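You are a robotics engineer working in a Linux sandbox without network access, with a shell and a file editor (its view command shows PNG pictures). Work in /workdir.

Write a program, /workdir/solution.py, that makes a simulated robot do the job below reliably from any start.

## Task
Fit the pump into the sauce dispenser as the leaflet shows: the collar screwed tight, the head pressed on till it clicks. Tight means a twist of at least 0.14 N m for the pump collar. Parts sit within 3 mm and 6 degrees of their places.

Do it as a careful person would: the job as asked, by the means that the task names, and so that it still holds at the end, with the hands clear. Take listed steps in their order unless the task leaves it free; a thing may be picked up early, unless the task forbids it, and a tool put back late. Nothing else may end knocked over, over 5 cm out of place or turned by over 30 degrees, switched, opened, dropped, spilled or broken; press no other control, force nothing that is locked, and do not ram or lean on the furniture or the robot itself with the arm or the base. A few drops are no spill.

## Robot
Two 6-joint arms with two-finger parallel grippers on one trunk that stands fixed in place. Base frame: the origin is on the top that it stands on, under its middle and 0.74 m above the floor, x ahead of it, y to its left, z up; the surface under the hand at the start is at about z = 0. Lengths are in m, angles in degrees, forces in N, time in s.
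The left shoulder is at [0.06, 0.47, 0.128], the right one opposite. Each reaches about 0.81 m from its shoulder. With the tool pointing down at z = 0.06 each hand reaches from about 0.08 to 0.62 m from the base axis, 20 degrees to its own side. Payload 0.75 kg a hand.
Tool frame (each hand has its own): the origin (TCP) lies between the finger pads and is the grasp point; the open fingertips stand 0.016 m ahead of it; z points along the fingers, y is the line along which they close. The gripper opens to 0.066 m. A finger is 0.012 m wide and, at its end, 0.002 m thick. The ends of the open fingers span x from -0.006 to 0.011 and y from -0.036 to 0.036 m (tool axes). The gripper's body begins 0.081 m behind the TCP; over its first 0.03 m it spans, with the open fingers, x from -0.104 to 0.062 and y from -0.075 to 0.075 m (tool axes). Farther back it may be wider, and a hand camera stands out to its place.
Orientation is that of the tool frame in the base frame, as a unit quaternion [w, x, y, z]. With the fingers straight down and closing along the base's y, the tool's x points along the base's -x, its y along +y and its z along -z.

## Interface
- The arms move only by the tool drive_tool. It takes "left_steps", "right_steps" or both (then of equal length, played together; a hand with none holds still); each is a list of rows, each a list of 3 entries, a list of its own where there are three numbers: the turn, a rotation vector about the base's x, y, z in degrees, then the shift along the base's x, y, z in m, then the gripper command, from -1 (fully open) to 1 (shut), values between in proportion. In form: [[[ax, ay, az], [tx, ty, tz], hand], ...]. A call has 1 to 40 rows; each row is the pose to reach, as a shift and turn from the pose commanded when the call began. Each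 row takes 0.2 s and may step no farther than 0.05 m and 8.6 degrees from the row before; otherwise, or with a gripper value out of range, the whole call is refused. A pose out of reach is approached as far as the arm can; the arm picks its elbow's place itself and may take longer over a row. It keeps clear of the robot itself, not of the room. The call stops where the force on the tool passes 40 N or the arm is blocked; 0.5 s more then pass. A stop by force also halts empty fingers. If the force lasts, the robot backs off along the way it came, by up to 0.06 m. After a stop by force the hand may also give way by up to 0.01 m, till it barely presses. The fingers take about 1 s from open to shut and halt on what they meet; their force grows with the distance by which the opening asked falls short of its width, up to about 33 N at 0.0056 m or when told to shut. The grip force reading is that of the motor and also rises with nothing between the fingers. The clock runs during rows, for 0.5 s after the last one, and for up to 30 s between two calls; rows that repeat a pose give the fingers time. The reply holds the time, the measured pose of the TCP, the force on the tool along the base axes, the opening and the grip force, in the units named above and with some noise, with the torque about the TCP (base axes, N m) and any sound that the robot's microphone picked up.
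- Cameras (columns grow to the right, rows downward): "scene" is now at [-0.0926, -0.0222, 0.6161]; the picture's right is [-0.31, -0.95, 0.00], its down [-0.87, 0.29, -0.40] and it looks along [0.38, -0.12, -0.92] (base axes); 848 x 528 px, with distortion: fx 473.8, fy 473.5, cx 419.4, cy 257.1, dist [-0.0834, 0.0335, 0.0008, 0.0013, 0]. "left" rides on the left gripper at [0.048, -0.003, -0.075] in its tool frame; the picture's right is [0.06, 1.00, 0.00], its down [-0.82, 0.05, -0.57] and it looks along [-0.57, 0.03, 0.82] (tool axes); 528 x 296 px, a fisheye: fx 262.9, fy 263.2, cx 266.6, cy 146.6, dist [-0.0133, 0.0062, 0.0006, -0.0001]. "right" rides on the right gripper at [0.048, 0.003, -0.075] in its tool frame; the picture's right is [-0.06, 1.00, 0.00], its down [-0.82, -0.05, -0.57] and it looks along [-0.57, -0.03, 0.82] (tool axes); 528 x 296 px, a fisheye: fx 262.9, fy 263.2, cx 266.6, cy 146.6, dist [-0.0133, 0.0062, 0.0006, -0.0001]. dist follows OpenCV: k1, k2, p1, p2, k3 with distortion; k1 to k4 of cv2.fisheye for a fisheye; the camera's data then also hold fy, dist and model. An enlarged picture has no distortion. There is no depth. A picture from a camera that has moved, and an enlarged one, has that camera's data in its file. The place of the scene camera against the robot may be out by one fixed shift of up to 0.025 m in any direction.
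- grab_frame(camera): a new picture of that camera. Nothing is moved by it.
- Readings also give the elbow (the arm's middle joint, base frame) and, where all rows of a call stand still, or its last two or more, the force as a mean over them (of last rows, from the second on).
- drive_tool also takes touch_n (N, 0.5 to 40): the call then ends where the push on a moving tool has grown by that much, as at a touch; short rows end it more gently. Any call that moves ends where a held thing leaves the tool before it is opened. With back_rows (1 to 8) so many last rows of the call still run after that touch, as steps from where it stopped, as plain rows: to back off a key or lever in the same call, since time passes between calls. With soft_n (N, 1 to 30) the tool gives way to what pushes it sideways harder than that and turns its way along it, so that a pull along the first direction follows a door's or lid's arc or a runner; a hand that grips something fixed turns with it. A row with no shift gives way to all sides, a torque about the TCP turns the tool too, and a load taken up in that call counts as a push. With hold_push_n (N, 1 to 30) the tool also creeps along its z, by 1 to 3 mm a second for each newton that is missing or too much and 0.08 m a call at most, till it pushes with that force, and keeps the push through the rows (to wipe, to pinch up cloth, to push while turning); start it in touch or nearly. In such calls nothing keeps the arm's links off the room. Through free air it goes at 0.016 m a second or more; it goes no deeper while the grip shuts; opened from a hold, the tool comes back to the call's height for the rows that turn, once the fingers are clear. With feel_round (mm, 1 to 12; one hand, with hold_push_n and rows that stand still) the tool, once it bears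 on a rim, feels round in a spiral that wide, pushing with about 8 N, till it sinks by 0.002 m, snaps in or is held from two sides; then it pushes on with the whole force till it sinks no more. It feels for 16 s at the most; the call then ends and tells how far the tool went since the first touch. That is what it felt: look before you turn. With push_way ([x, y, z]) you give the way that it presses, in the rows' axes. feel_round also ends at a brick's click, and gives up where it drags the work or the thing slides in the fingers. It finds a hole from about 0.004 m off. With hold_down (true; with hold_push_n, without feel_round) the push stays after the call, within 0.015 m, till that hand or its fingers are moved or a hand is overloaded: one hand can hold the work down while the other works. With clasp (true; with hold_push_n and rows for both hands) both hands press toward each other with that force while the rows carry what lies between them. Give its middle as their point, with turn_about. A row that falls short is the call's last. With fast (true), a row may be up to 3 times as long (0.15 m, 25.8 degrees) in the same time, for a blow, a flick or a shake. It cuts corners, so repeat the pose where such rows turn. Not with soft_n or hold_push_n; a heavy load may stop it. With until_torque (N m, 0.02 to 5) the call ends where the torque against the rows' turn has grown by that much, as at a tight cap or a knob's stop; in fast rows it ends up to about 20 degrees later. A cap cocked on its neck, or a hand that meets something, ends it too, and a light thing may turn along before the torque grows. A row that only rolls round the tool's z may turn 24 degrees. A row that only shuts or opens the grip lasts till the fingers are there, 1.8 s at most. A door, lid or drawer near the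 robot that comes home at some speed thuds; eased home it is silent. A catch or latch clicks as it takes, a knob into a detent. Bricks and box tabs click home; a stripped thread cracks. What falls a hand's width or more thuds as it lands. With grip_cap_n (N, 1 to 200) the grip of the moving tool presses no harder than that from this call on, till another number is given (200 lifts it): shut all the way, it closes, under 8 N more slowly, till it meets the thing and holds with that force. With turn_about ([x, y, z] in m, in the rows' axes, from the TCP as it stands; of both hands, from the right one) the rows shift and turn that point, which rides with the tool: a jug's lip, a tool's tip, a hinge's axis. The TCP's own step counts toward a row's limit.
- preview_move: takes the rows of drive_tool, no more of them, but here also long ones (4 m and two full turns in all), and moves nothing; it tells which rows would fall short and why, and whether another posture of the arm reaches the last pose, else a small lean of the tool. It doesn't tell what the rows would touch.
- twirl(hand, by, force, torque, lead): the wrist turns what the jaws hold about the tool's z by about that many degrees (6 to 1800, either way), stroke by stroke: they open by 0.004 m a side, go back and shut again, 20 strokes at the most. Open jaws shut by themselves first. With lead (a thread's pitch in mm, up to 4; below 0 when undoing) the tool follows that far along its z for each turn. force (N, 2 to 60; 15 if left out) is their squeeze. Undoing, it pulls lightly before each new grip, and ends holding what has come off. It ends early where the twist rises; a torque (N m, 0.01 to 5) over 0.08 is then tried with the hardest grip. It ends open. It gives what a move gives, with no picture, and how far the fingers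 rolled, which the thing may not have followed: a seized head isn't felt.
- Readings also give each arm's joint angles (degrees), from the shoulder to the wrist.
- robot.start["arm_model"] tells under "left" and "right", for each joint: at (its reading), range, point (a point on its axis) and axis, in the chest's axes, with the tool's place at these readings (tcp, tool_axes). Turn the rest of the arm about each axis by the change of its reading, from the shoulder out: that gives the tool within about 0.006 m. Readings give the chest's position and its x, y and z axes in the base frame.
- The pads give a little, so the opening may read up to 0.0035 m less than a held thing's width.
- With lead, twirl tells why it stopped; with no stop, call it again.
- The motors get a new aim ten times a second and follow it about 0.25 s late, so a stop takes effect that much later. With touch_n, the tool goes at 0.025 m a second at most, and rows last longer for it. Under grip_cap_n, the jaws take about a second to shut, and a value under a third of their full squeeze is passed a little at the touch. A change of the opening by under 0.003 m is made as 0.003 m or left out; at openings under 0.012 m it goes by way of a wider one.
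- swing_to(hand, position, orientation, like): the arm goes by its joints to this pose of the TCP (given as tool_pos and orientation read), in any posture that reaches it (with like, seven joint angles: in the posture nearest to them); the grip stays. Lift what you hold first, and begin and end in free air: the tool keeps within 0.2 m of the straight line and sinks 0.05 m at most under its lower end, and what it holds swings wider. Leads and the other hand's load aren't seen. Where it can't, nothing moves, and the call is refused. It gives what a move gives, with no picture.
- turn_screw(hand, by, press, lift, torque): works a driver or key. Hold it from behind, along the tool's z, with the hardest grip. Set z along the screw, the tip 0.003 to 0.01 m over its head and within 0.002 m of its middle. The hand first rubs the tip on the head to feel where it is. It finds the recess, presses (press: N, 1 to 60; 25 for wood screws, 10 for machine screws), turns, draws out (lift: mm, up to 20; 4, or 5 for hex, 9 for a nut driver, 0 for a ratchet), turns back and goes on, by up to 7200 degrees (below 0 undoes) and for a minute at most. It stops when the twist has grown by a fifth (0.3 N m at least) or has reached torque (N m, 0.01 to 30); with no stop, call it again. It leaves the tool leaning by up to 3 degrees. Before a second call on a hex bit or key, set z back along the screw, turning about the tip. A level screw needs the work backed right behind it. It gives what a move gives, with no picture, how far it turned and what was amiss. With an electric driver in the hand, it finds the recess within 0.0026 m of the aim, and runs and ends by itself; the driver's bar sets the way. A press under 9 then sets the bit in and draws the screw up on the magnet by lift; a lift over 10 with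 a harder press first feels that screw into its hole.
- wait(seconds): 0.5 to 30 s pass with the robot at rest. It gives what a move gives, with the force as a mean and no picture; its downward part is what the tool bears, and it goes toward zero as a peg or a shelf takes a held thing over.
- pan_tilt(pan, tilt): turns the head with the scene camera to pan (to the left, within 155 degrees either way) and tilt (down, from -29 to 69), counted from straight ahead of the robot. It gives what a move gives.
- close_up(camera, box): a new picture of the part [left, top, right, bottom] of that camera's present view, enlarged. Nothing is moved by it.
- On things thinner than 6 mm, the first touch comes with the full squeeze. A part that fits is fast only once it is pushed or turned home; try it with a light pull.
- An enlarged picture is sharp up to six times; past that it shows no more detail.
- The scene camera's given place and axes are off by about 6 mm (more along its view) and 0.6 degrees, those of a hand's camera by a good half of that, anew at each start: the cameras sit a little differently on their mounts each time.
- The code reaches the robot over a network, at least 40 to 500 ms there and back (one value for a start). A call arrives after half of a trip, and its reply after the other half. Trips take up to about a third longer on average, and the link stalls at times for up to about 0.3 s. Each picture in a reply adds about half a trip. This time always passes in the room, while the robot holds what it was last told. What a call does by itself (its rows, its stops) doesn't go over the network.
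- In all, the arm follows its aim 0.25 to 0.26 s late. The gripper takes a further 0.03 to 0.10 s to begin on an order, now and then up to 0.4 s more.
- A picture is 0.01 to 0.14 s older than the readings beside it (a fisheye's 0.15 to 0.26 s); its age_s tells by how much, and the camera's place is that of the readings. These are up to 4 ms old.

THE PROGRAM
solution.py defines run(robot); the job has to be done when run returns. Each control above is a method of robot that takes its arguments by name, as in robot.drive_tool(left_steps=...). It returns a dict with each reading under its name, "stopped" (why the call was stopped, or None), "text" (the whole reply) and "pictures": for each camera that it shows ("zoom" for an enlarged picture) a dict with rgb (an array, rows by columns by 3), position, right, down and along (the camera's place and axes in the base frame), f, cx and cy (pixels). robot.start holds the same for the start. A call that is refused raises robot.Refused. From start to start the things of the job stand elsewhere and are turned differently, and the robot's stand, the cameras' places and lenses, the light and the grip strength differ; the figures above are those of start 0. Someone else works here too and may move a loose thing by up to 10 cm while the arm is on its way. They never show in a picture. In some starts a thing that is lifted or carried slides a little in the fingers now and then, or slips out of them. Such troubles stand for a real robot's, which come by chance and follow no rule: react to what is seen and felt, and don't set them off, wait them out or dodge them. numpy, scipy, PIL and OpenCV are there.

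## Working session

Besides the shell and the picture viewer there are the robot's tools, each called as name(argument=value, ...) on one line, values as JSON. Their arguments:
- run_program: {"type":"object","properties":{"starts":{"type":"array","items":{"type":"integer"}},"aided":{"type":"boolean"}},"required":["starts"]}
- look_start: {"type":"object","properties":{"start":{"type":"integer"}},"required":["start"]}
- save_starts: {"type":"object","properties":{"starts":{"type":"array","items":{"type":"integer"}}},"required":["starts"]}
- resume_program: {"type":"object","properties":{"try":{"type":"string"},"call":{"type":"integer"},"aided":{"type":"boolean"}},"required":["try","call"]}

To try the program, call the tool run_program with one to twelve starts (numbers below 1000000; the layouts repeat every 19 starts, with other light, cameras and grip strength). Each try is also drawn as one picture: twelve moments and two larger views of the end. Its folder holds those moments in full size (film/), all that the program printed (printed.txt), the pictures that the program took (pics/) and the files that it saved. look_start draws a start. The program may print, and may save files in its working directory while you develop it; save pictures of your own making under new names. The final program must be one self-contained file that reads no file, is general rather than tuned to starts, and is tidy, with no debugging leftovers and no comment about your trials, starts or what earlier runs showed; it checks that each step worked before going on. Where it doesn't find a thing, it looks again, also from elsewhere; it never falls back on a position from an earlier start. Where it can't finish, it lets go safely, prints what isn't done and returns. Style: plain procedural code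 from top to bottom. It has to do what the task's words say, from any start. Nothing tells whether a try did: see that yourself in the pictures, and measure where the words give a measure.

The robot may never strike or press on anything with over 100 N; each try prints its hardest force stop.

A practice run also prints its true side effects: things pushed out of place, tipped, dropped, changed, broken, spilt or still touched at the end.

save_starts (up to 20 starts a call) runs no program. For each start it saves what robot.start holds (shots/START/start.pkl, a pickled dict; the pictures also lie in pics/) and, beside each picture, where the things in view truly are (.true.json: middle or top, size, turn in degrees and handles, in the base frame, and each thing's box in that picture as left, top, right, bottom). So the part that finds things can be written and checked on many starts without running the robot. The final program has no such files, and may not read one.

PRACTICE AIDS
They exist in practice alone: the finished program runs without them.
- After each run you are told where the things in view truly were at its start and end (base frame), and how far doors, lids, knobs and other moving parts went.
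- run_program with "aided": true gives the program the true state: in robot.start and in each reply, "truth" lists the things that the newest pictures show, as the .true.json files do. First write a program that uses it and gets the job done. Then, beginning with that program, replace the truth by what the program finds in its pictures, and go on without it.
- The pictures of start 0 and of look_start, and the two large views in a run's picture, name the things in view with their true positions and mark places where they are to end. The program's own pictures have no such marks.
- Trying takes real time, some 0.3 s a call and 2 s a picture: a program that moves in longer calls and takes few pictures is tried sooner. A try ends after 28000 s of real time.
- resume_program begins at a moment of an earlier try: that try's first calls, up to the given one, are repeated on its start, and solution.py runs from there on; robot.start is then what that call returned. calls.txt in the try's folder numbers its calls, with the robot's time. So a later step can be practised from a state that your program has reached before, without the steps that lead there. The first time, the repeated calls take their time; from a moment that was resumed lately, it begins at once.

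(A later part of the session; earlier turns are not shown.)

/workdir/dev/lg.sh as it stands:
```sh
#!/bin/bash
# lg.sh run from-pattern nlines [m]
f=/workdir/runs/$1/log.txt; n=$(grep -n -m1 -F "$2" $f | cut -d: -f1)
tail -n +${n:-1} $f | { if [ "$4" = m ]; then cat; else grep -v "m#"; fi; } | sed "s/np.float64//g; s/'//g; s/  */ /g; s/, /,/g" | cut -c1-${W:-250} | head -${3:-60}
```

View /workdir/runs/031_start39/film.png

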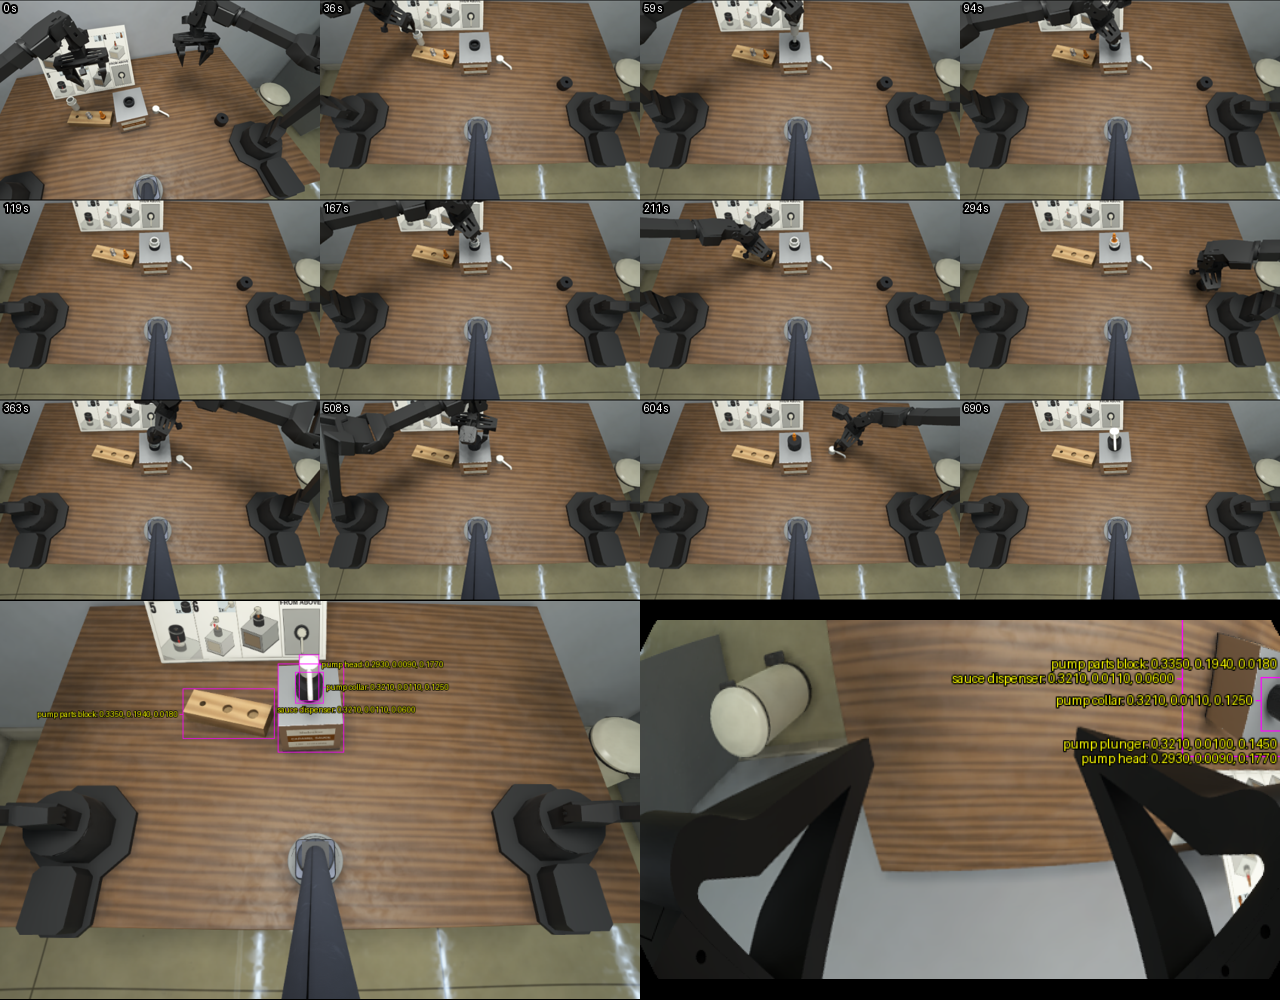

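```bash
cd /workdir; W=230 dev/lg.sh 031_start39 "> fit_head" 70 m | grep -v bear_down
```

```text
> fit_head [] call 321 t=553 real=1094
 m#119 scene leaf q 0.76 d [-5.3,-1.4,4.6] rot [1.3,0.1,-0.0] t=561 (0.2s)
 m#120 scene disp+barr+plun+coll q 0.63 d [-1.4,-0.1,1.9] rot [0.1,-0.6,-0.0] t=561 (0.9s)
 m#121 scene bloc q 0.99 d [-2.4,-1.1,3.3] rot [0.4,-0.6,-0.0] t=561 (0.5s)
 m#122 scene head q 0.73 d [-0.5,0.1,0.7] rot [0.3,-0.8,-0.0] t=561 (0.3s)
 < survey [] {leaflet: [607.2,188.0,0.0,-88],dispenser: [323.8,12.2,0.0,-87],block: [337.7,197.4,0.0,-104],head: [325.2,-99.8,0.0,-41]}
> find_label [] call 327 t=561 real=1111
 < read_label [] (True,(-87.26955446894905))
> set_in [head] call 328 t=561 real=1113
> take [head] call 328 t=561 real=1113
 < within_reach [right] True
 < best_grip [head] (right,24,[50.0,21.0,107.0,20.0,37.0,-64.0])
> check_hand [right] call 329 t=561 real=1114
 m#123 right head q 0.07 d [24.9,4.7,25.2] rot [-0.1,0.2,-4.0] t=573 (0.8s)
Trouble: the head is not where it was.
> back_off [] call 332 t=573 real=1123
> fit_head [] call 336 t=581 real=1130
 m#124 scene leaf q 0.77 d [-5.2,-1.4,4.5] rot [1.4,0.1,0.0] t=585 (0.2s)
 m#125 scene disp+barr+plun+coll q 0.63 d [-1.3,-0.0,1.9] rot [0.0,-0.6,-0.0] t=585 (0.8s)
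 m#126 scene bloc q 0.99 d [-2.4,-1.1,3.3] rot [0.4,-0.6,-0.0] t=585 (0.5s)
 m#127 scene head q 0.73 d [-1.2,-0.1,0.7] rot [0.2,-0.8,-0.0] t=585 (0.3s)
 < survey [] {leaflet: [607.2,188.0,0.0,-88],dispenser: [323.8,12.2,0.0,-87],block: [337.7,197.4,0.0,-104],head: [376.9,-162.0,0.0,-29]}
> find_label [] call 342 t=585 real=1148
 < read_label [] (True,(-87.27940048243688))
> set_in [head] call 343 t=585 real=1150
> take [head] call 343 t=585 real=1150
 < within_reach [right] True
 < best_grip [head] (right,24,[44.0,16.0,115.0,6.0,25.0,-26.0])
> check_hand [right] call 344 t=585 real=1151
 m#128 right disp+barr+plun+coll q 0.65 d [5.7,0.6,3.7] rot [-0.3,-0.4,-2.3] t=598 (1.0s)
 < see_dispenser [right,0.03] skew [4.8,-4.4,-2.7] [-5.1 0.5 3.4] p [293.2,-36.9,265.1] F [-6.5,-13.5,-7.1] tw -0.023 w 65.7/0 q6 -1
 m#129 right head q 0.76 d [-8.3,-1.2,-0.4] rot [1.2,0.1,2.1] t=604 (0.8s)
 m#130 right head q 0.74 d [-0.5,0.4,-1.0] rot [0.2,-0.2,0.5] t=610 (0.7s)
 m#131 right head q 0.73 d [0.3,-0.2,0.1] rot [0.0,0.2,0.4] t=614 (0.7s)
 < close_in [head,right] err [1.9,-0.8,-0.5] [-0.7 0. 0.2] p [368.2,-162.4,20.8] F [-5.8,-5.8,0.2] tw -0.051 w 32.9/34 q6 -28
 m#132 right head q 0.70 d [-0.6,0.4,-0.1] rot [-0.1,0.1,0.7] t=619 (0.6s)
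 m#133 right head q 0.65 d [0.2,-0.1,-0.1] rot [-0.1,-0.2,-0.0] t=625 (0.4s)
 m#134 right disp+barr+plun+coll q 0.69 d [-2.9,3.2,7.7] rot [0.3,0.3,0.3] t=625 (1.1s)
 < see_dispenser [right,0.025] rel [-2.8,-42.5,189.0] tilt [-1.1 -1.7] yaw 0.0 skew [7.1,-2.5,5.1] [-4.8 0.8 3.5] p [281.3,13.6,211.3] F [-4.2,-17.8,-6.4] tw -0.009 w 32.9/33 q6 69 TRUTH [[0.251,0.011,0.2],-88.0,2,[0.187,0.214]]
 m#135 right head q 0.59 d [-0.0,-0.0,-0.1] rot [-0.1,0.2,-0.0] t=642 (0.6s)
 m#136 right disp+barr+plun+coll q 0.52 d [-0.2,-1.1,-0.7] rot [-0.0,-0.2,-0.0] t=642 (0.6s)
 < see_dispenser [right,0.005] rel [-0.8,0.3,188.6] tilt [0.2 0.4] yaw 0.1 skew [5.9,-3.2,4.9] [-4.9 0.8 3.5] p [324.9,13.1,210.9] F [1.0,5.1,4.4] tw 0.009 w 32.9/33 q6 63 TRUTH [[0.294,0.011,0.201],-88.0,1,[0.189,0.214]]
 m#137 right head q 0.60 d [0.0,-0.0,0.0] rot [-0.1,-0.0,-0.0] t=647 (0.6s)
 m#138 right disp+barr+plun+coll q 0.56 d [-0.4,0.3,0.0] rot [-0.1,0.0,0.0] t=647 (0.6s)
 < see_dispenser [right,0.005] rel [0.4,-0.1,188.1] tilt [-0. 0.] yaw 0.1 skew [6.2,-3.5,5.0] [-4.9 0.8 3.6] p [324.4,12.0,210.4] F [-0.6,-1.2,-5.5] tw -0.001 w 32.9/32 q6 63 TRUTH [[0.294,0.01,0.201],-88.0,0,[0.189,0.213]]
 m#139 right head q 0.61 d [0.2,0.1,-0.1] rot [0.2,-0.1,0.1] t=650 (0.6s)
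 m#140 right disp+barr+plun+coll q 0.56 d [0.2,-0.1,0.0] rot [-0.0,-0.0,0.1] t=650 (0.6s)
 < see_dispenser [right,0.005] rel [0.3,0.1,177.9] tilt [ 0.1 -0.1] yaw -0.1 skew [6.2,-3.3,5.0] [-4.9 0.8 3.7] p [324.4,12.0,200.4] F [6.7,23.4,4.3] tw 0.019 w 32.9/33 q6 64 TRUTH [[0.294,0.01,0.191],-88.0,0,[0.178,0.203]]
> press [right,(0.016449106243689584)] call 378 t=650 real=1283
 call 388 drive_tool None {heard: snap}
> let_go [right,head] call 391 t=676 real=1368
> inspect [head,True] call 394 t=682 real=1376
 m#141 right disp+barr+plun+coll+head q 0.56 d [-0.5,1.2,0.1] rot [0.7,0.1,-0.9] t=682 (1.4s)
 < see_dispenser [right,0.015] skew [5.3,-2.8,5.0] [-4.6 1. 2.7] p [297.1,13.4,224.4] F [-4.4,-14.4,-5.3] tw 0.004 w 66.0/0 q6 61
 m#142 right head q 0.69 d [0.1,-0.5,0.0] rot [-0.8,-0.1,-0.2] t=682 (0.8s)
 < see_part [right,head] (rel [0.5,0.1,164.5] tilt [-0.8 -0. ] yaw -0.2,[[0.293,0.009,0.177],-88.0,1,[0.165,0.19]])
 < attempt [] (True,)
```

run_program(starts=[57,58,59,60,61,62,63,64,65,66,67,68])

```text
start 57: the program ran to its end; ended at 502 s after 345 calls; force stops 0; side effects: none; picture: runs/032_start57/film.png
truly, at the start (base frame, m): sauce dispenser middle [0.205, -0.024, 0.06], turned -114.0 degrees; pump barrel middle [0.296, 0.135, 0.056], turned -8.0 degrees; pump spring middle [0.136, 0.194, 0.046], turned -64.0 degrees; pump plunger middle [0.162, 0.14, 0.055], turned -64.0 degrees; pump collar middle [0.17, -0.195, 0.019], turned 84.0 degrees; pump head middle [0.075, -0.256, 0.012], turned -94.0 degrees; pump leaflet middle [0.469, 0.251, 0.133], turned -80.0 degrees; pump parts block middle [0.136, 0.194, 0.018], turned -64.0 degrees
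truly, at the end (base frame, m): sauce dispenser middle [0.205, -0.024, 0.06], turned -114.0 degrees; pump barrel middle [0.205, -0.024, 0.084], turned -16.0 degrees; pump spring middle [0.204, -0.024, 0.096], turned -83.0 degrees; pump plunger middle [0.205, -0.024, 0.145], turned -37.0 degrees; pump collar middle [0.205, -0.024, 0.125], turned 122.0 degrees; pump head middle [0.18, -0.014, 0.177], turned -112.0 degrees; pump leaflet middle [0.469, 0.251, 0.133], turned -80.0 degrees
The pump is fitted: the collar is tight and the head has clicked on.

start 58: the program ran to its end; ended at 558 s after 440 calls; force stops 0; side effects: none; picture: runs/032_start58/film.png
truly, at the start (base frame, m): sauce dispenser middle [0.321, 0.011, 0.06], turned -87.0 degrees; pump barrel middle [0.391, 0.254, 0.056], turned 174.0 degrees; pump spring middle [0.335, 0.194, 0.046], turned -105.0 degrees; pump plunger middle [0.32, 0.136, 0.055], turned -105.0 degrees; pump collar middle [0.197, -0.374, 0.019], turned 153.0 degrees; pump head middle [0.304, -0.121, 0.012], turned -43.0 degrees; pump parts block middle [0.335, 0.194, 0.018], turned -105.0 degrees; pump leaflet middle [0.601, 0.182, 0.133], turned -90.0 degrees
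truly, at the end (base frame, m): sauce dispenser middle [0.321, 0.011, 0.06], turned -87.0 degrees; pump barrel middle [0.322, 0.011, 0.084], turned 143.0 degrees; pump spring middle [0.322, 0.011, 0.096], turned -112.0 degrees; pump plunger middle [0.321, 0.012, 0.145], turned -103.0 degrees; pump collar middle [0.321, 0.011, 0.125], turned -33.0 degrees; pump head middle [0.349, 0.014, 0.177], turned 95.0 degrees; pump parts block middle [0.335, 0.194, 0.018], turned -105.0 degrees
Trouble: the head has to be taken anew.
The pump is fitted: the collar is tight and the head has clicked on.

start 59: the program ran to its end; ended at 484 s after 348 calls; force stops 0; side effects: none; picture: runs/032_start59/film.png
truly, at the start (base frame, m): sauce dispenser middle [0.156, -0.06, 0.06], turned 52.0 degrees; pump barrel middle [0.027, 0.114, 0.056], turned 105.0 degrees; pump spring middle [0.243, 0.188, 0.046], turned -92.0 degrees; pump plunger middle [0.241, 0.128, 0.055], turned -92.0 degrees; pump collar middle [0.34, -0.136, 0.019], turned 126.0 degrees; pump head middle [0.119, -0.252, 0.012], turned 74.0 degrees; pump leaflet middle [0.425, 0.28, 0.133], turned -98.0 degrees; pump parts block middle [0.243, 0.188, 0.018], turned -92.0 degrees
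truly, at the end (base frame, m): sauce dispenser middle [0.156, -0.06, 0.06], turned 52.0 degrees; pump spring middle [0.157, -0.06, 0.096], turned -119.0 degrees; pump plunger middle [0.157, -0.06, 0.145], turned -81.0 degrees; pump collar middle [0.156, -0.06, 0.125], turned 133.0 degrees; pump head middle [0.178, -0.078, 0.177], turned 50.0 degrees; pump leaflet middle [0.425, 0.28, 0.133], turned -98.0 degrees; pump parts block middle [0.242, 0.189, 0.018], turned -92.0 degrees
The pump is fitted: the collar is tight and the head has clicked on.

start 60: the program ran to its end; ended at 518 s after 361 calls; force stops 0; side effects: none; picture: runs/032_start60/film.png
truly, at the start (base frame, m): sauce dispenser middle [0.2, -0.08, 0.06], turned 157.0 degrees; pump barrel middle [0.296, 0.26, 0.056], turned 175.0 degrees; pump spring middle [0.309, 0.144, 0.046], turned -66.0 degrees; pump plunger middle [0.333, 0.089, 0.055], turned -66.0 degrees; pump collar middle [0.345, -0.256, 0.019], turned 42.0 degrees; pump head middle [0.356, -0.387, 0.012], turned -18.0 degrees; pump parts block middle [0.309, 0.144, 0.018], turned -66.0 degrees; pump leaflet middle [0.529, 0.182, 0.133], turned -98.0 degrees
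truly, at the end (base frame, m): sauce dispenser middle [0.2, -0.08, 0.06], turned 157.0 degrees; pump barrel middle [0.2, -0.08, 0.084], turned 155.0 degrees; pump spring middle [0.199, -0.081, 0.096], turned -114.0 degrees; pump plunger middle [0.201, -0.081, 0.145], turned -80.0 degrees; pump collar middle [0.2, -0.08, 0.125], turned 49.0 degrees; pump head middle [0.212, -0.055, 0.176], turned 155.0 degrees
The pump is fitted: the collar is tight and the head has clicked on.

start 61: the program ran to its end; ended at 525 s after 349 calls; force stops 0; side effects: none; picture: runs/032_start61/film.png
truly, at the start (base frame, m): sauce dispenser middle [0.322, -0.124, 0.06], turned -54.0 degrees; pump barrel middle [0.147, -0.048, 0.056], turned -130.0 degrees; pump spring middle [0.292, 0.213, 0.046], turned -84.0 degrees; pump plunger middle [0.299, 0.153, 0.055], turned -84.0 degrees; pump collar middle [0.163, -0.137, 0.019], turned 80.0 degrees; pump head middle [0.349, -0.313, 0.012], turned 90.0 degrees; pump leaflet middle [0.517, 0.218, 0.133], turned -90.0 degrees; pump parts block middle [0.292, 0.213, 0.018], turned -84.0 degrees
truly, at the end (base frame, m): sauce dispenser middle [0.322, -0.124, 0.06], turned -54.0 degrees; pump barrel middle [0.322, -0.123, 0.084], turned -136.0 degrees; pump spring middle [0.321, -0.124, 0.096], turned -69.0 degrees; pump plunger middle [0.322, -0.123, 0.145], turned -100.0 degrees; pump collar middle [0.322, -0.124, 0.125], turned 106.0 degrees; pump head middle [0.344, -0.106, 0.177], turned 127.0 degrees; pump parts block middle [0.292, 0.213, 0.018], turned -84.0 degrees; pump leaflet middle [0.517, 0.218, 0.133], turned -90.0 degrees
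The pump is fitted: the collar is tight and the head has clicked on.

start 62: the program ran to its end; ended at 544 s after 377 calls; force stops 0; side effects: none; picture: runs/032_start62/film.png
truly, at the start (base frame, m): sauce dispenser middle [0.224, -0.083, 0.06], turned 137.0 degrees; pump barrel middle [-0.096, 0.036, 0.056], turned 48.0 degrees; pump spring middle [0.11, 0.141, 0.046], turned -103.0 degrees; pump plunger middle [0.097, 0.082, 0.055], turned -103.0 degrees; pump collar middle [0.045, -0.269, 0.019], turned -178.0 degrees; pump head middle [-0.078, -0.105, 0.012], turned -152.0 degrees; pump leaflet middle [0.379, 0.275, 0.133], turned -96.0 degrees
truly, at the end (base frame, m): sauce dispenser middle [0.224, -0.083, 0.06], turned 137.0 degrees; pump spring middle [0.223, -0.085, 0.096], turned -129.0 degrees; pump plunger middle [0.224, -0.084, 0.145], turned -133.0 degrees; pump collar middle [0.224, -0.083, 0.125], turned 158.0 degrees; pump head middle [0.243, -0.064, 0.176], turned 136.0 degrees; pump leaflet middle [0.379, 0.275, 0.133], turned -96.0 degrees
The pump is fitted: the collar is tight and the head has clicked on.

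start 63: the program ran to its end; ended at 573 s after 386 calls; force stops 5, the hardest at 40 N; side effects: none; picture: runs/032_start63/film.png
truly, at the start (base frame, m): sauce dispenser middle [0.147, -0.078, 0.06], turned 164.0 degrees; pump barrel middle [0.151, 0.108, 0.056], turned 114.0 degrees; pump spring middle [0.074, 0.164, 0.046], turned -91.0 degrees; pump plunger middle [0.073, 0.104, 0.055], turned -91.0 degrees; pump collar middle [0.236, -0.221, 0.019], turned 71.0 degrees; pump head middle [0.03, -0.247, 0.012], turned -139.0 degrees; pump leaflet middle [0.387, 0.207, 0.133], turned -89.0 degrees; pump parts block middle [0.074, 0.164, 0.018], turned -91.0 degrees
truly, at the end (base frame, m): sauce dispenser middle [0.328, -0.302, 0.06], turned 106.0 degrees; pump barrel middle [0.328, -0.303, 0.084], turned 60.0 degrees; pump spring middle [0.327, -0.303, 0.096], turned -95.0 degrees; pump plunger middle [0.328, -0.303, 0.145], turned -143.0 degrees; pump collar middle [0.305, -0.133, 0.019], turned -86.0 degrees; pump head middle [0.03, -0.247, 0.012], turned -139.0 degrees; pump parts block middle [0.073, 0.165, 0.018], turned -91.0 degrees
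Trouble: the dispenser is not where it was.
Trouble: the dispenser is not where it was.
Trouble: the dispenser is not to be found.
Trouble: the collar does not show clearly in the fingers.
Trouble: the collar does not show clearly in the fingers.
Trouble: the collar does not show clearly in the fingers.
Not done: putting the collar on, screwing the collar tight, pressing the head on.

start 64: the program ran to its end; ended at 626 s after 454 calls; force stops 0; side effects: none; picture: runs/032_start64/film.png
truly, at the start (base frame, m): sauce dispenser middle [0.367, 0.036, 0.06], turned -7.0 degrees; pump barrel middle [0.187, 0.454, 0.056], turned -32.0 degrees; pump spring middle [0.298, 0.238, 0.046], turned -93.0 degrees; pump plunger middle [0.295, 0.178, 0.055], turned -93.0 degrees; pump collar middle [0.536, -0.205, 0.019], turned -54.0 degrees; pump head middle [0.273, -0.135, 0.012], turned -119.0 degrees; pump parts block middle [0.298, 0.238, 0.018], turned -93.0 degrees; pump leaflet middle [0.58, 0.299, 0.133], turned -84.0 degrees
truly, at the end (base frame, m): sauce dispenser middle [0.351, 0.03, 0.06], turned -19.0 degrees; pump barrel middle [0.351, 0.03, 0.084], turned 143.0 degrees; pump spring middle [0.351, 0.029, 0.096], turned -101.0 degrees; pump plunger middle [0.35, 0.03, 0.145], turned -122.0 degrees; pump collar middle [0.351, 0.03, 0.125], turned -55.0 degrees; pump head middle [0.342, 0.004, 0.177], turned -18.0 degrees; pump parts block middle [0.297, 0.24, 0.018], turned -92.0 degrees; pump leaflet middle [0.58, 0.299, 0.133], turned -84.0 degrees
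The pump is fitted: the collar is tight and the head has clicked on.

start 65: the program ran to its end; ended at 679 s after 442 calls; force stops 0; side effects: none; picture: runs/032_start65/film.png
truly, at the start (base frame, m): sauce dispenser middle [0.355, 0.019, 0.06], turned 6.0 degrees; pump barrel middle [0.378, 0.216, 0.056], turned 52.0 degrees; pump spring middle [0.189, 0.153, 0.046], turned -80.0 degrees; pump plunger middle [0.199, 0.094, 0.055], turned -80.0 degrees; pump collar middle [0.236, -0.172, 0.019], turned -11.0 degrees; pump head middle [0.512, -0.186, 0.012], turned 76.0 degrees; pump parts block middle [0.189, 0.153, 0.018], turned -80.0 degrees; pump leaflet middle [0.556, 0.186, 0.133], turned -95.0 degrees
truly, at the end (base frame, m): sauce dispenser middle [0.355, 0.019, 0.06], turned 6.0 degrees; pump barrel middle [0.355, 0.019, 0.084], turned 43.0 degrees; pump spring middle [0.356, 0.02, 0.096], turned -105.0 degrees; pump plunger middle [0.355, 0.019, 0.145], turned -99.0 degrees; pump collar middle [0.355, 0.019, 0.125], turned -27.0 degrees; pump head middle [0.359, -0.008, 0.176], turned 7.0 degrees
Trouble: the head is not where it was.
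Trouble: the head has to be taken anew.
The pump is fitted: the collar is tight and the head has clicked on.

start 66: the program ran to its end; ended at 495 s after 360 calls; force stops 0; side effects: none; picture: runs/032_start66/film.png
truly, at the start (base frame, m): sauce dispenser middle [0.158, -0.059, 0.06], turned -82.0 degrees; pump barrel middle [0.183, 0.064, 0.056], turned 100.0 degrees; pump spring middle [0.228, 0.219, 0.046], turned -96.0 degrees; pump plunger middle [0.222, 0.159, 0.055], turned -96.0 degrees; pump collar middle [0.306, 0.008, 0.019], turned -15.0 degrees; pump head middle [0.242, -0.189, 0.012], turned 92.0 degrees; pump leaflet middle [0.479, 0.212, 0.133], turned -84.0 degrees; pump parts block middle [0.228, 0.219, 0.018], turned -96.0 degrees
truly, at the end (base frame, m): sauce dispenser middle [0.158, -0.059, 0.06], turned -82.0 degrees; pump barrel middle [0.159, -0.059, 0.084], turned 96.0 degrees; pump spring middle [0.159, -0.057, 0.096], turned -129.0 degrees; pump plunger middle [0.158, -0.059, 0.145], turned -131.0 degrees; pump collar middle [0.158, -0.059, 0.125], turned 25.0 degrees; pump head middle [0.131, -0.061, 0.177], turned -85.0 degrees; pump leaflet middle [0.479, 0.212, 0.133], turned -84.0 degrees; pump parts block middle [0.228, 0.219, 0.018], turned -96.0 degrees
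The pump is fitted: the collar is tight and the head has clicked on.

start 67: the program ran to its end; ended at 469 s after 340 calls; force stops 0; side effects: none; picture: runs/032_start67/film.png
truly, at the start (base frame, m): sauce dispenser middle [0.227, -0.015, 0.06], turned 89.0 degrees; pump barrel middle [0.099, 0.305, 0.056], turned -109.0 degrees; pump spring middle [0.145, 0.204, 0.046], turned -73.0 degrees; pump plunger middle [0.163, 0.146, 0.055], turned -73.0 degrees; pump collar middle [0.433, -0.099, 0.019], turned 45.0 degrees; pump head middle [0.152, -0.208, 0.012], turned -10.0 degrees; pump leaflet middle [0.395, 0.337, 0.133], turned -99.0 degrees; pump parts block middle [0.145, 0.204, 0.018], turned -73.0 degrees
truly, at the end (base frame, m): sauce dispenser middle [0.228, -0.016, 0.06], turned 88.0 degrees; pump barrel middle [0.227, -0.016, 0.084], turned -113.0 degrees; pump spring middle [0.227, -0.015, 0.096], turned -40.0 degrees; pump plunger middle [0.228, -0.016, 0.145], turned -48.0 degrees; pump collar middle [0.228, -0.016, 0.125], turned 60.0 degrees; pump head middle [0.255, -0.017, 0.177], turned 87.0 degrees; pump leaflet middle [0.395, 0.337, 0.133], turned -99.0 degrees
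The pump is fitted: the collar is tight and the head has clicked on.

start 68: the program ran to its end; ended at 594 s after 347 calls; force stops 0; side effects: none; picture: runs/032_start68/film.png
truly, at the start (base frame, m): sauce dispenser middle [0.235, 0.014, 0.06], turned -85.0 degrees; pump barrel middle [0.068, 0.157, 0.056], turned -156.0 degrees; pump spring middle [0.277, 0.223, 0.046], turned -101.0 degrees; pump plunger middle [0.265, 0.165, 0.055], turned -101.0 degrees; pump collar middle [0.377, -0.057, 0.019], turned -116.0 degrees; pump head middle [0.245, -0.233, 0.012], turned 102.0 degrees; pump parts block middle [0.277, 0.223, 0.018], turned -101.0 degrees; pump leaflet middle [0.468, 0.319, 0.133], turned -96.0 degrees
truly, at the end (base frame, m): sauce dispenser middle [0.234, 0.014, 0.06], turned -85.0 degrees; pump barrel middle [0.235, 0.014, 0.084], turned -128.0 degrees; pump spring middle [0.235, 0.012, 0.096], turned -114.0 degrees; pump plunger middle [0.234, 0.014, 0.145], turned -101.0 degrees; pump collar middle [0.234, 0.014, 0.125], turned -171.0 degrees; pump head middle [0.207, 0.01, 0.177], turned -83.0 degrees; pump leaflet middle [0.468, 0.319, 0.133], turned -96.0 degrees; pump parts block middle [0.276, 0.224, 0.018], turned -101.0 degrees
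The pump is fitted: the collar is tight and the head has clicked on.
```

```bash
cd /workdir; for s in 57 58 59 60 61 62 64 65 66 67 68; do echo "== $s"; W=160 dev/lg.sh 032_start$s "> fit_head" 400 | grep -E "label|Trouble|best_grip"; done
```

```text
== 57
> find_label [] call 290 t=425 real=997
 < read_label [] (True,(-113.67329319321689))
 < best_grip [head] (right,12,[73.0,-14.0,150.0,13.0,37.0,-69.0])
== 58
> find_label [] call 335 t=419 real=996
 < read_label [] (True,(92.81362568239986))
 < best_grip [head] (right,32,[47.0,20.0,111.0,36.0,34.0,-80.0])
Trouble: the head has to be taken anew.
> find_label [] call 377 t=474 real=1091
 < read_label [] (True,(92.80834745677473))
 < best_grip [head] (left,24,[-87.0,27.0,96.0,27.0,66.0,-113.0])
== 59
> find_label [] call 299 t=419 real=1013
 < read_label [] (True,(51.95318236861473))
 < best_grip [head] (right,12,[77.0,-13.0,149.0,6.0,36.0,-45.0])
== 60
> find_label [] call 309 t=440 real=1084
 < read_label [] (False,(156.6348171493867))
 < read_label [] (True,(156.6348171493867))
 < best_grip [head] (right,12,[27.0,7.0,125.0,-19.0,49.0,103.0])
== 61
> find_label [] call 290 t=440 real=1024
 < read_label [] (True,(125.07641176763514))
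 < best_grip [head] (right,12,[34.0,-2.0,136.0,-10.0,35.0,29.0])
== 62
> find_label [] call 320 t=459 real=1084
 < read_label [] (False,(-43.01834456524121))
 < read_label [] (True,(136.9816554347588))
 < best_grip [head] (right,12,[109.0,8.0,125.0,4.0,34.0,-8.0])
== 64
> find_label [] call 384 t=526 real=1282
 < read_label [] (False,(160.70284866672444))
 < read_label [] (True,(-19.297151333275586))
 < best_grip [head] (right,24,[65.0,19.0,111.0,-33.0,53.0,101.0])
== 65
> find_label [] call 334 t=512 real=1170
 < read_label [] (False,(-173.7838687651034))
 < read_label [] (True,(6.216131234896594))
 < best_grip [head] (right,24,[26.0,41.0,70.0,23.0,72.0,-102.0])
Trouble: the head is not where it was.
> find_label [] call 352 t=535 real=1212
 < read_label [] (False,(6.203380465710492))
 < read_label [] (True,(6.203380465710477))
 < best_grip [head] (right,12,[32.0,47.0,57.0,-1.0,63.0,-3.0])
Trouble: the head has to be taken anew.
> find_label [] call 393 t=601 real=1323
 < read_label [] (False,(6.201031715840551))
 < read_label [] (True,(6.201031715840537))
 < best_grip [head] (left,24,[-84.0,41.0,72.0,27.0,68.0,-93.0])
== 66
> find_label [] call 307 t=420 real=992
 < read_label [] (True,(-82.01260149080197))
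 < best_grip [head] (right,24,[45.0,7.0,128.0,34.0,51.0,-112.0])
== 67
> find_label [] call 288 t=401 real=967
 < read_label [] (True,(88.89122462614672))
 < best_grip [head] (right,12,[77.0,0.0,135.0,-15.0,37.0,51.0])
== 68
> find_label [] call 298 t=506 real=1125
 < read_label [] (True,(-84.98734490773477))
 < best_grip [head] (right,12,[62.0,2.0,132.0,-14.0,50.0,105.0])
```

View /workdir/runs/032_start61/film.png

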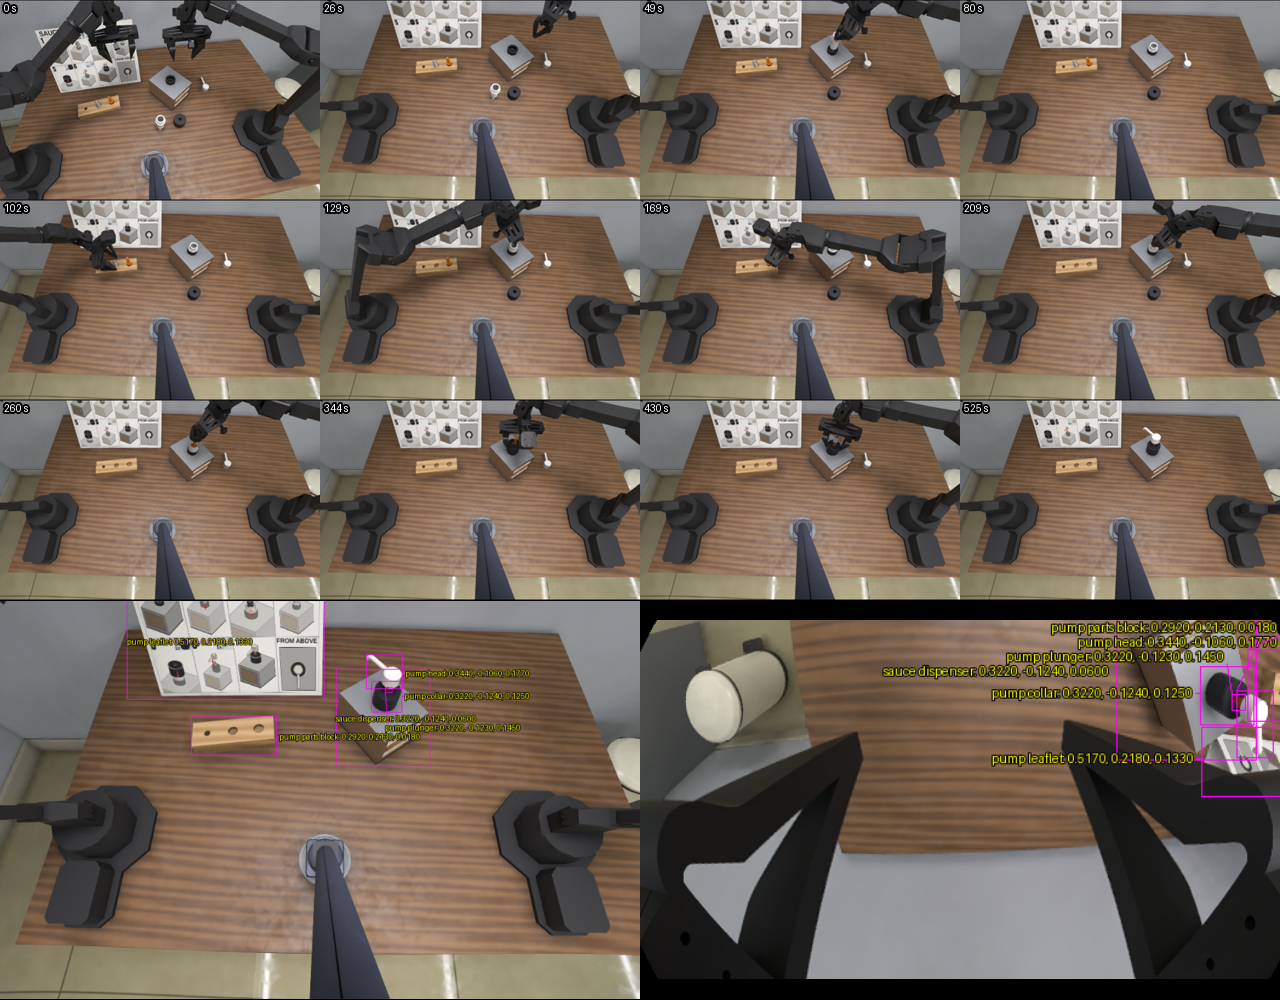

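View /workdir/runs/032_start63/film.png

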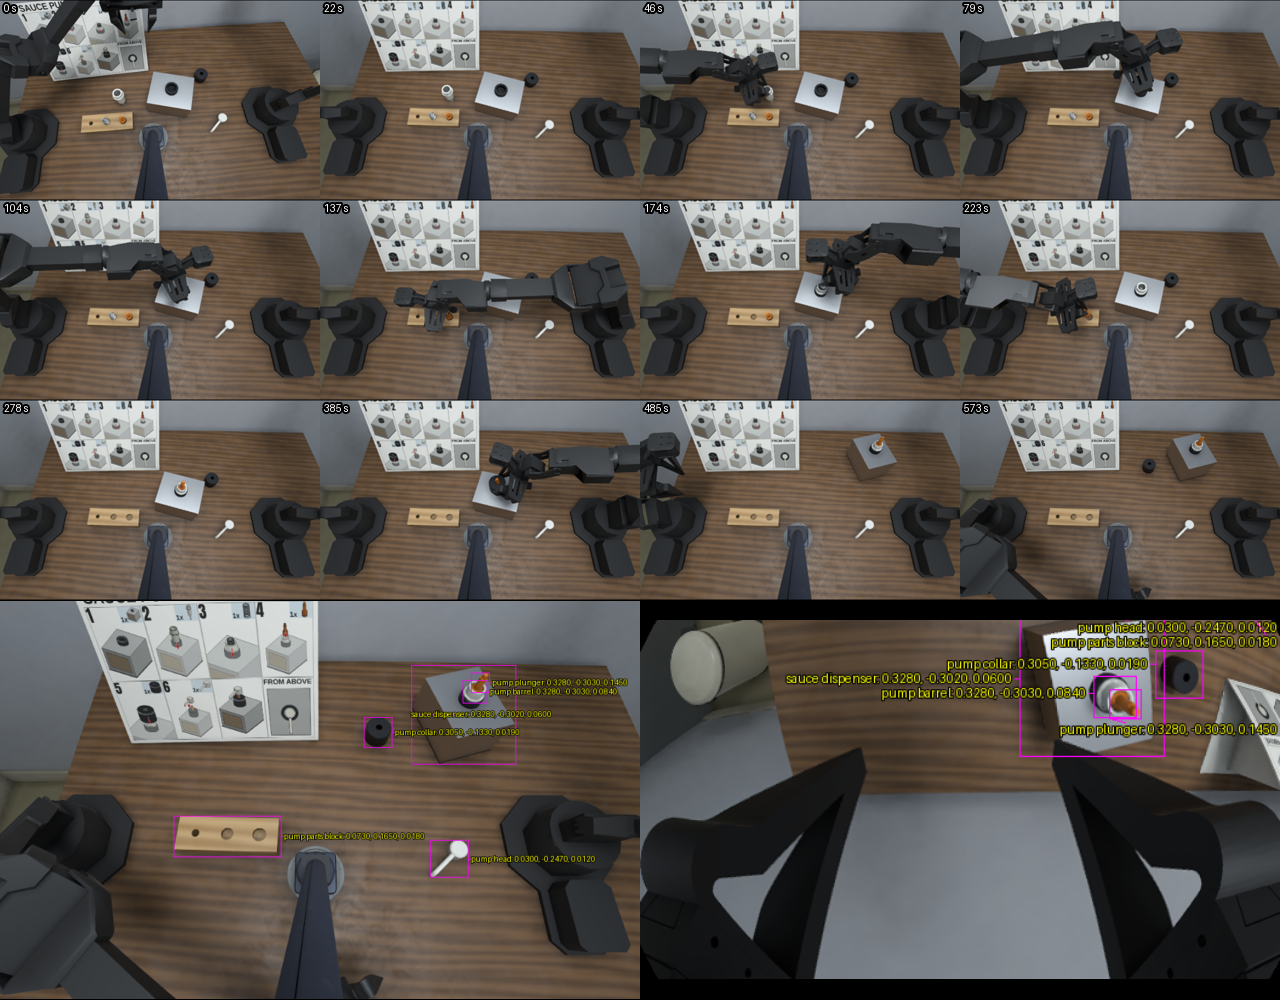

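```bash
cd /workdir && W=215 dev/lg.sh 032_start63 "> fit_part ['collar']" 75 m
```

```text
> fit_part [collar] call 186 t=266 real=602
 m#79 scene leaf q 0.70 d [5.1,2.3,-6.8] rot [0.6,0.9,-0.0] t=274 (0.3s)
 m#80 scene disp+barr+plun q 0.67 d [0.7,-0.0,-2.6] rot [-0.5,0.7,0.1] t=274 (0.9s)
 m#81 scene bloc q 0.98 d [0.5,1.0,-2.7] rot [-0.0,0.6,-0.1] t=274 (0.4s)
 m#82 scene coll q 0.77 d [-0.4,0.3,0.8] rot [-0.3,0.8,-0.0] t=274 (0.4s)
 m#83 scene head q 0.85 d [-0.1,0.3,0.6] rot [-0.5,0.6,0.0] t=274 (0.3s)
 < survey [] {leaflet: [381.6,203.2,0.0,-89],dispenser: [145.9,-79.3,0.0,-16],block: [73.5,163.7,0.0,89],collar: [233.8,-221.0,0.0,0],head: [47.4,-268.5,0.0,-138]}
> set_in [collar] call 193 t=274 real=623
> take [collar] call 193 t=274 real=623
 < within_reach [right] True
 < best_grip [collar] (right,24,[38.0,4.0,132.0,31.0,49.0,-105.0])
> check_hand [right] call 194 t=274 real=626
 m#84 right coll q 0.73 d [2.1,4.8,4.3] rot [-0.3,-0.5,-0.0] t=287 (0.7s)
 m#85 right coll q 0.69 d [-0.6,0.7,-0.2] rot [0.3,-0.0,0.0] t=293 (0.7s)
 m#86 right coll q 0.67 d [-0.5,0.7,0.1] rot [0.1,-0.1,0.0] t=302 (0.6s)
 < close_in [collar,right] err [-0.3,1.5,0.3] [ 0.4 -0.1 0.1] p [236.8,-215.8,33.1] F [-5.4,-5.3,1.9] tw -0.017 w 51.9/33 q6 -104
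 m#87 right coll q 0.65 d [1.2,0.9,0.2] rot [-0.0,-0.1,-0.0] t=306 (0.4s)
 m#88 right coll q 0.61 d [0.0,-0.0,-0.1] rot [-0.1,0.0,-0.0] t=311 (0.3s)
 m#89 right disp+barr+plun q 0.68 d [-1.1,1.4,-1.8] rot [0.4,0.3,0.9] t=311 (0.8s)
 < see_dispenser [right,0.025] rel [2.3,-42.3,199.7] tilt [-1.5 -0.2] yaw -30.5 skew [-3.2,12.2,-4.1] [-1.8 -3.3 2. ] p [134.9,-122.6,228.6] F [0.3,-1.3,-4.0] tw -0.014 w 51.9/34 q6 5
 m#90 right coll q 0.56 d [-0.0,-0.1,0.1] rot [0.0,0.0,0.0] t=323 (0.5s)
 m#91 right disp+barr+plun q 0.56 d [-1.3,-0.2,-0.2] rot [-0.0,-0.0,0.0] t=323 (0.6s)
 < see_dispenser [right,0.005] rel [2.6,1.1,184.1] tilt [-0.3 -0.4] yaw -30.0 skew [-3.7,10.8,-4.0] [-1.8 -3.3 2. ] p [147.9,-81.3,212.9] F [3.3,8.7,0.4] tw 0.007 w 51.9/33 q6 3
 m#92 right coll q 0.56 d [-0.0,0.1,-0.0] rot [0.0,0.0,-0.0] t=332 (0.4s)
 m#93 right disp+barr+plun q 0.57 d [0.0,-0.0,0.2] rot [-0.1,-0.0,0.1] t=332 (0.5s)
 < see_dispenser [right,0.005] rel [-0.7,0.0,182.2] tilt [0.1 0.1] yaw -29.7 skew [-3.5,10.7,-3.8] [-1.8 -3.3 2.1] p [144.7,-81.2,211.0] F [-0.1,1.0,4.1] tw 0.004 w 51.9/33 q6 3
 m#94 right coll q 0.61 d [0.0,-0.0,-0.0] rot [-0.0,0.0,0.0] t=337 (0.4s)
 m#95 right disp+barr+plun q 0.61 d [-0.8,-0.3,-0.1] rot [0.1,0.1,0.2] t=337 (0.5s)
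 < see_dispenser [right,0.005] rel [0.1,1.0,145.9] tilt [-0.1 0. ] yaw -30.1 skew [-4.0,10.4,-3.7] [-1.6 -3.3 2.3] p [145.7,-80.5,174.7] F [0.5,1.9,-5.9] tw -0.012 w 51.9/33 q6 4
 m#96 right coll q 0.60 d [0.0,-0.0,0.0] rot [0.0,-0.0,0.0] t=340 (0.4s)
 m#97 right disp+barr+plun q 0.61 d [0.3,0.0,-0.0] rot [-0.0,-0.0,0.1] t=340 (0.5s)
 < see_dispenser [right,0.005] rel [0.2,-0.1,146.8] tilt [-0.1 -0.4] yaw -30.1 skew [-3.9,10.6,-3.8] [-1.6 -3.3 2.3] p [145.4,-81.8,175.5] F [2.4,11.3,2.7] tw -0.036 w 51.9/33 q6 3
 m#98 right coll q 0.62 d [-0.0,0.0,-0.0] rot [-0.0,0.0,0.0] t=348 (0.4s)
 m#99 right disp+barr+plun q 0.60 d [-0.4,-0.3,-0.0] rot [-0.2,0.0,-0.0] t=348 (0.5s)
 < see_dispenser [right,0.005] rel [0.7,0.1,134.3] tilt [-0. -0.3] yaw -30.0 skew [-3.6,10.3,-3.9] [-1.6 -3.5 2.3] p [146.0,-81.7,163.2] F [2.8,11.2,2.1] tw -0.021 w 51.9/33 q6 3
> sink [118,330] call 243 t=348 real=762
 < bear_down [right,0.005] p [146.0,-81.1,157.2] F [0.9,-0.4,3.6] tw -0.026 w 51.9/32 q6 4 lean [ 6.2 22.3]
 < bear_down [right,0.005] p [146.0,-80.6,151.4] F [0.2,1.6,4.6] tw -0.087 w 51.9/33 q6 4 lean [ 6.2 22.3]
 < bear_down [right,(0.004521338330928104)] p [145.4,-81.3,145.7] F [1.2,3.9,4.5] tw -0.045 w 52.6/34 q6 4 lean [ 6.4 22.1]
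 < lower [right] err [0.1,0.2,-1.1] p [145.4,-81.3,145.7] F [1.2,3.9,4.5] tw -0.045 w 52.6/34 q6 4
 m#100 right coll q 0.55 d [-0.4,-1.4,-0.0] rot [-2.6,0.8,-0.1] t=355 (0.3s)
 m#101 right disp+barr+plun q 0.57 d [0.5,3.1,0.8] rot [0.2,0.1,0.2] t=355 (0.5s)
 < see_dispenser [right,0.005] rel [0.3,-4.1,116.1] tilt [-0.5 3.3] yaw -30.0 skew [-1.0,10.5,-4.0] [-1.5 -3.3 2.5] p [144.8,-83.7,144.9] F [1.2,3.9,4.5] tw -0.045 w 52.6/34 q6 4
 m#102 right coll q 0.54 d [-0.2,-0.3,-0.0] rot [0.0,0.5,0.0] t=362 (0.3s)
 m#103 right disp+barr+plun q 0.52 d [-0.3,3.4,-1.4] rot [0.1,0.5,0.1] t=362 (0.5s)
 < see_dispenser [right,0.005] rel [-0.3,-3.6,121.4] tilt [0. 0.] yaw -30.1 skew [1.6,10.8,-6.6] [-0.9 -3.3 2.4] p [144.1,-84.5,150.2] F [-2.5,-12.9,0.8] tw -0.036 w 51.9/33 q6 4
 m#104 right coll q 0.54 d [-0.6,-1.7,0.2] rot [-3.9,1.3,0.0] t=370 (0.3s)
 m#105 right disp+barr+plun q 0.44 d [0.6,2.9,1.1] rot [-0.7,0.4,-0.0] t=370 (0.5s)
 < see_dispenser [right,0.005] rel [-0.4,-6.0,118.7] tilt [0.1 3.2] yaw -30.0 skew [6.6,11.5,-7.6] [-0.8 -4.1 2.3] p [143.6,-85.5,147.3] F [-4.1,-12.1,10.8] tw 0.046 w 51.9/33 q6 4
 m#106 right coll q 0.56 d [-0.6,-2.0,0.2] rot [-4.8,1.6,-0.0] t=377 (0.3s)
 m#107 right disp+barr+plun q 0.44 d [-0.1,1.3,0.7] rot [-1.5,0.7,0.1] t=377 (0.6s)
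 < see_dispenser [right,0.005] rel [-0.3,-6.6,118.5] tilt [-0.1 3.3] yaw -30.1 skew [11.8,12.2,-9.4] [-0.4 -5.8 2.3] p [143.3,-86.4,146.9] F [-4.9,-10.6,8.9] tw 0.057 w 51.9/33 q6 5
 m#108 right coll q 0.51 d [-0.7,-2.1,0.4] rot [-4.6,1.5,-0.0] t=386 (0.2s)
 m#109 right disp+barr+plun q 0.45 d [-0.7,-1.1,0.9] rot [-2.1,0.6,0.1] t=386 (0.4s)
 < see_dispenser [right,0.005] rel [-0.3,-5.1,118.7] tilt [0.1 2.7] yaw -30.1 skew [16.0,12.4,-10.6] [-0. -7.9 2.4] p [143.7,-85.4,146.5] F [-5.9,-20.7,6.5] tw -0.087 w 51.9/33 q6 6
 m#110 right coll q 0.55 d [-0.3,-1.2,-0.1] rot [-4.0,1.3,-0.1] t=390 (0.2s)
 m#111 right disp+barr+plun q 0.40 d [-1.0,-5.8,-0.0] rot [-1.1,0.2,-0.0] t=390 (0.5s)
Trouble: the dispenser is not where it was.
> back_off [] call 275 t=390 real=918
> fit_part [collar] call 277 t=394 real=930
 m#112 scene leaf q 0.70 d [5.1,2.3,-6.8] rot [0.6,0.9,-0.0] t=398 (0.2s)
 m#113 scene disp+barr+plun q 0.63 d [0.7,1.1,-2.0] rot [-0.4,0.9,0.0] t=398 (1.0s)
 m#114 scene bloc q 0.98 d [0.6,0.7,-2.7] rot [-0.0,0.6,-0.0] t=398 (0.5s)
 m#115 scene head q 0.84 d [-0.1,0.2,0.6] rot [-0.5,0.6,-0.0] t=398 (0.4s)
 < survey [] {leaflet: [381.6,203.2,0.0,-89],dispenser: [145.9,-77.9,0.0,-16],block: [73.5,163.7,0.0,89],head: [47.4,-268.5,0.0,-138]}
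> set_in [collar] call 283 t=398 real=952
 m#116 right coll q 0.58 d [0.1,1.3,-0.0] rot [6.9,-0.7,0.1] t=408 (0.4s)
 m#117 right disp+barr+plun q 0.61 d [-0.9,-5.8,0.3] rot [1.8,-2.7,-2.9] t=408 (1.1s)
 < see_dispenser [right,0.025] rel [23.5,-40.5,199.3] tilt [ 3.2 -3.7] yaw -12.1 skew [-2.0,8.9,-4.1] [-1.6 -3.9 2.1] p [158.1,-127.0,227.2] F [4.5,8.6,2.8] tw 0.064 w 51.9/33 q6 -45
 m#118 right coll q 0.62 d [-0.0,0.1,0.0] rot [0.1,0.0,-0.0] t=420 (0.6s)
 m#119 right disp+barr+plun q 0.57 d [-0.9,-1.0,-0.8] rot [0.0,0.1,0.4] t=420 (0.6s)
 < see_dispenser [right,0.005] rel [0.7,2.1,181.8] tilt [-0. 0.1] yaw -15.8 skew [-3.4,9.1,-4.2] [-1.3 -4. 2.3] p [147.0,-77.5,209.9] F [3.5,9.2,1.2] tw -0.040 w 51.9/33 q6 -25
 m#120 right coll q 0.62 d [-0.0,-0.1,0.0] rot [-0.0,-0.0,-0.0] t=425 (0.4s)
 m#121 right disp+barr+plun q 0.57 d [0.5,-0.1,-0.2] rot [-0.0,-0.1,0.1] t=425 (0.6s)
 < see_dispenser [right,0.005] rel [0.0,-0.1,183.0] tilt [0. 0.3] yaw -15.1 skew [-3.5,9.3,-4.4] [-1.3 -4. 2.4] p [145.9,-79.2,211.0] F [0.4,0.7,-5.9] tw 0.054 w 51.9/33 q6 -26
```

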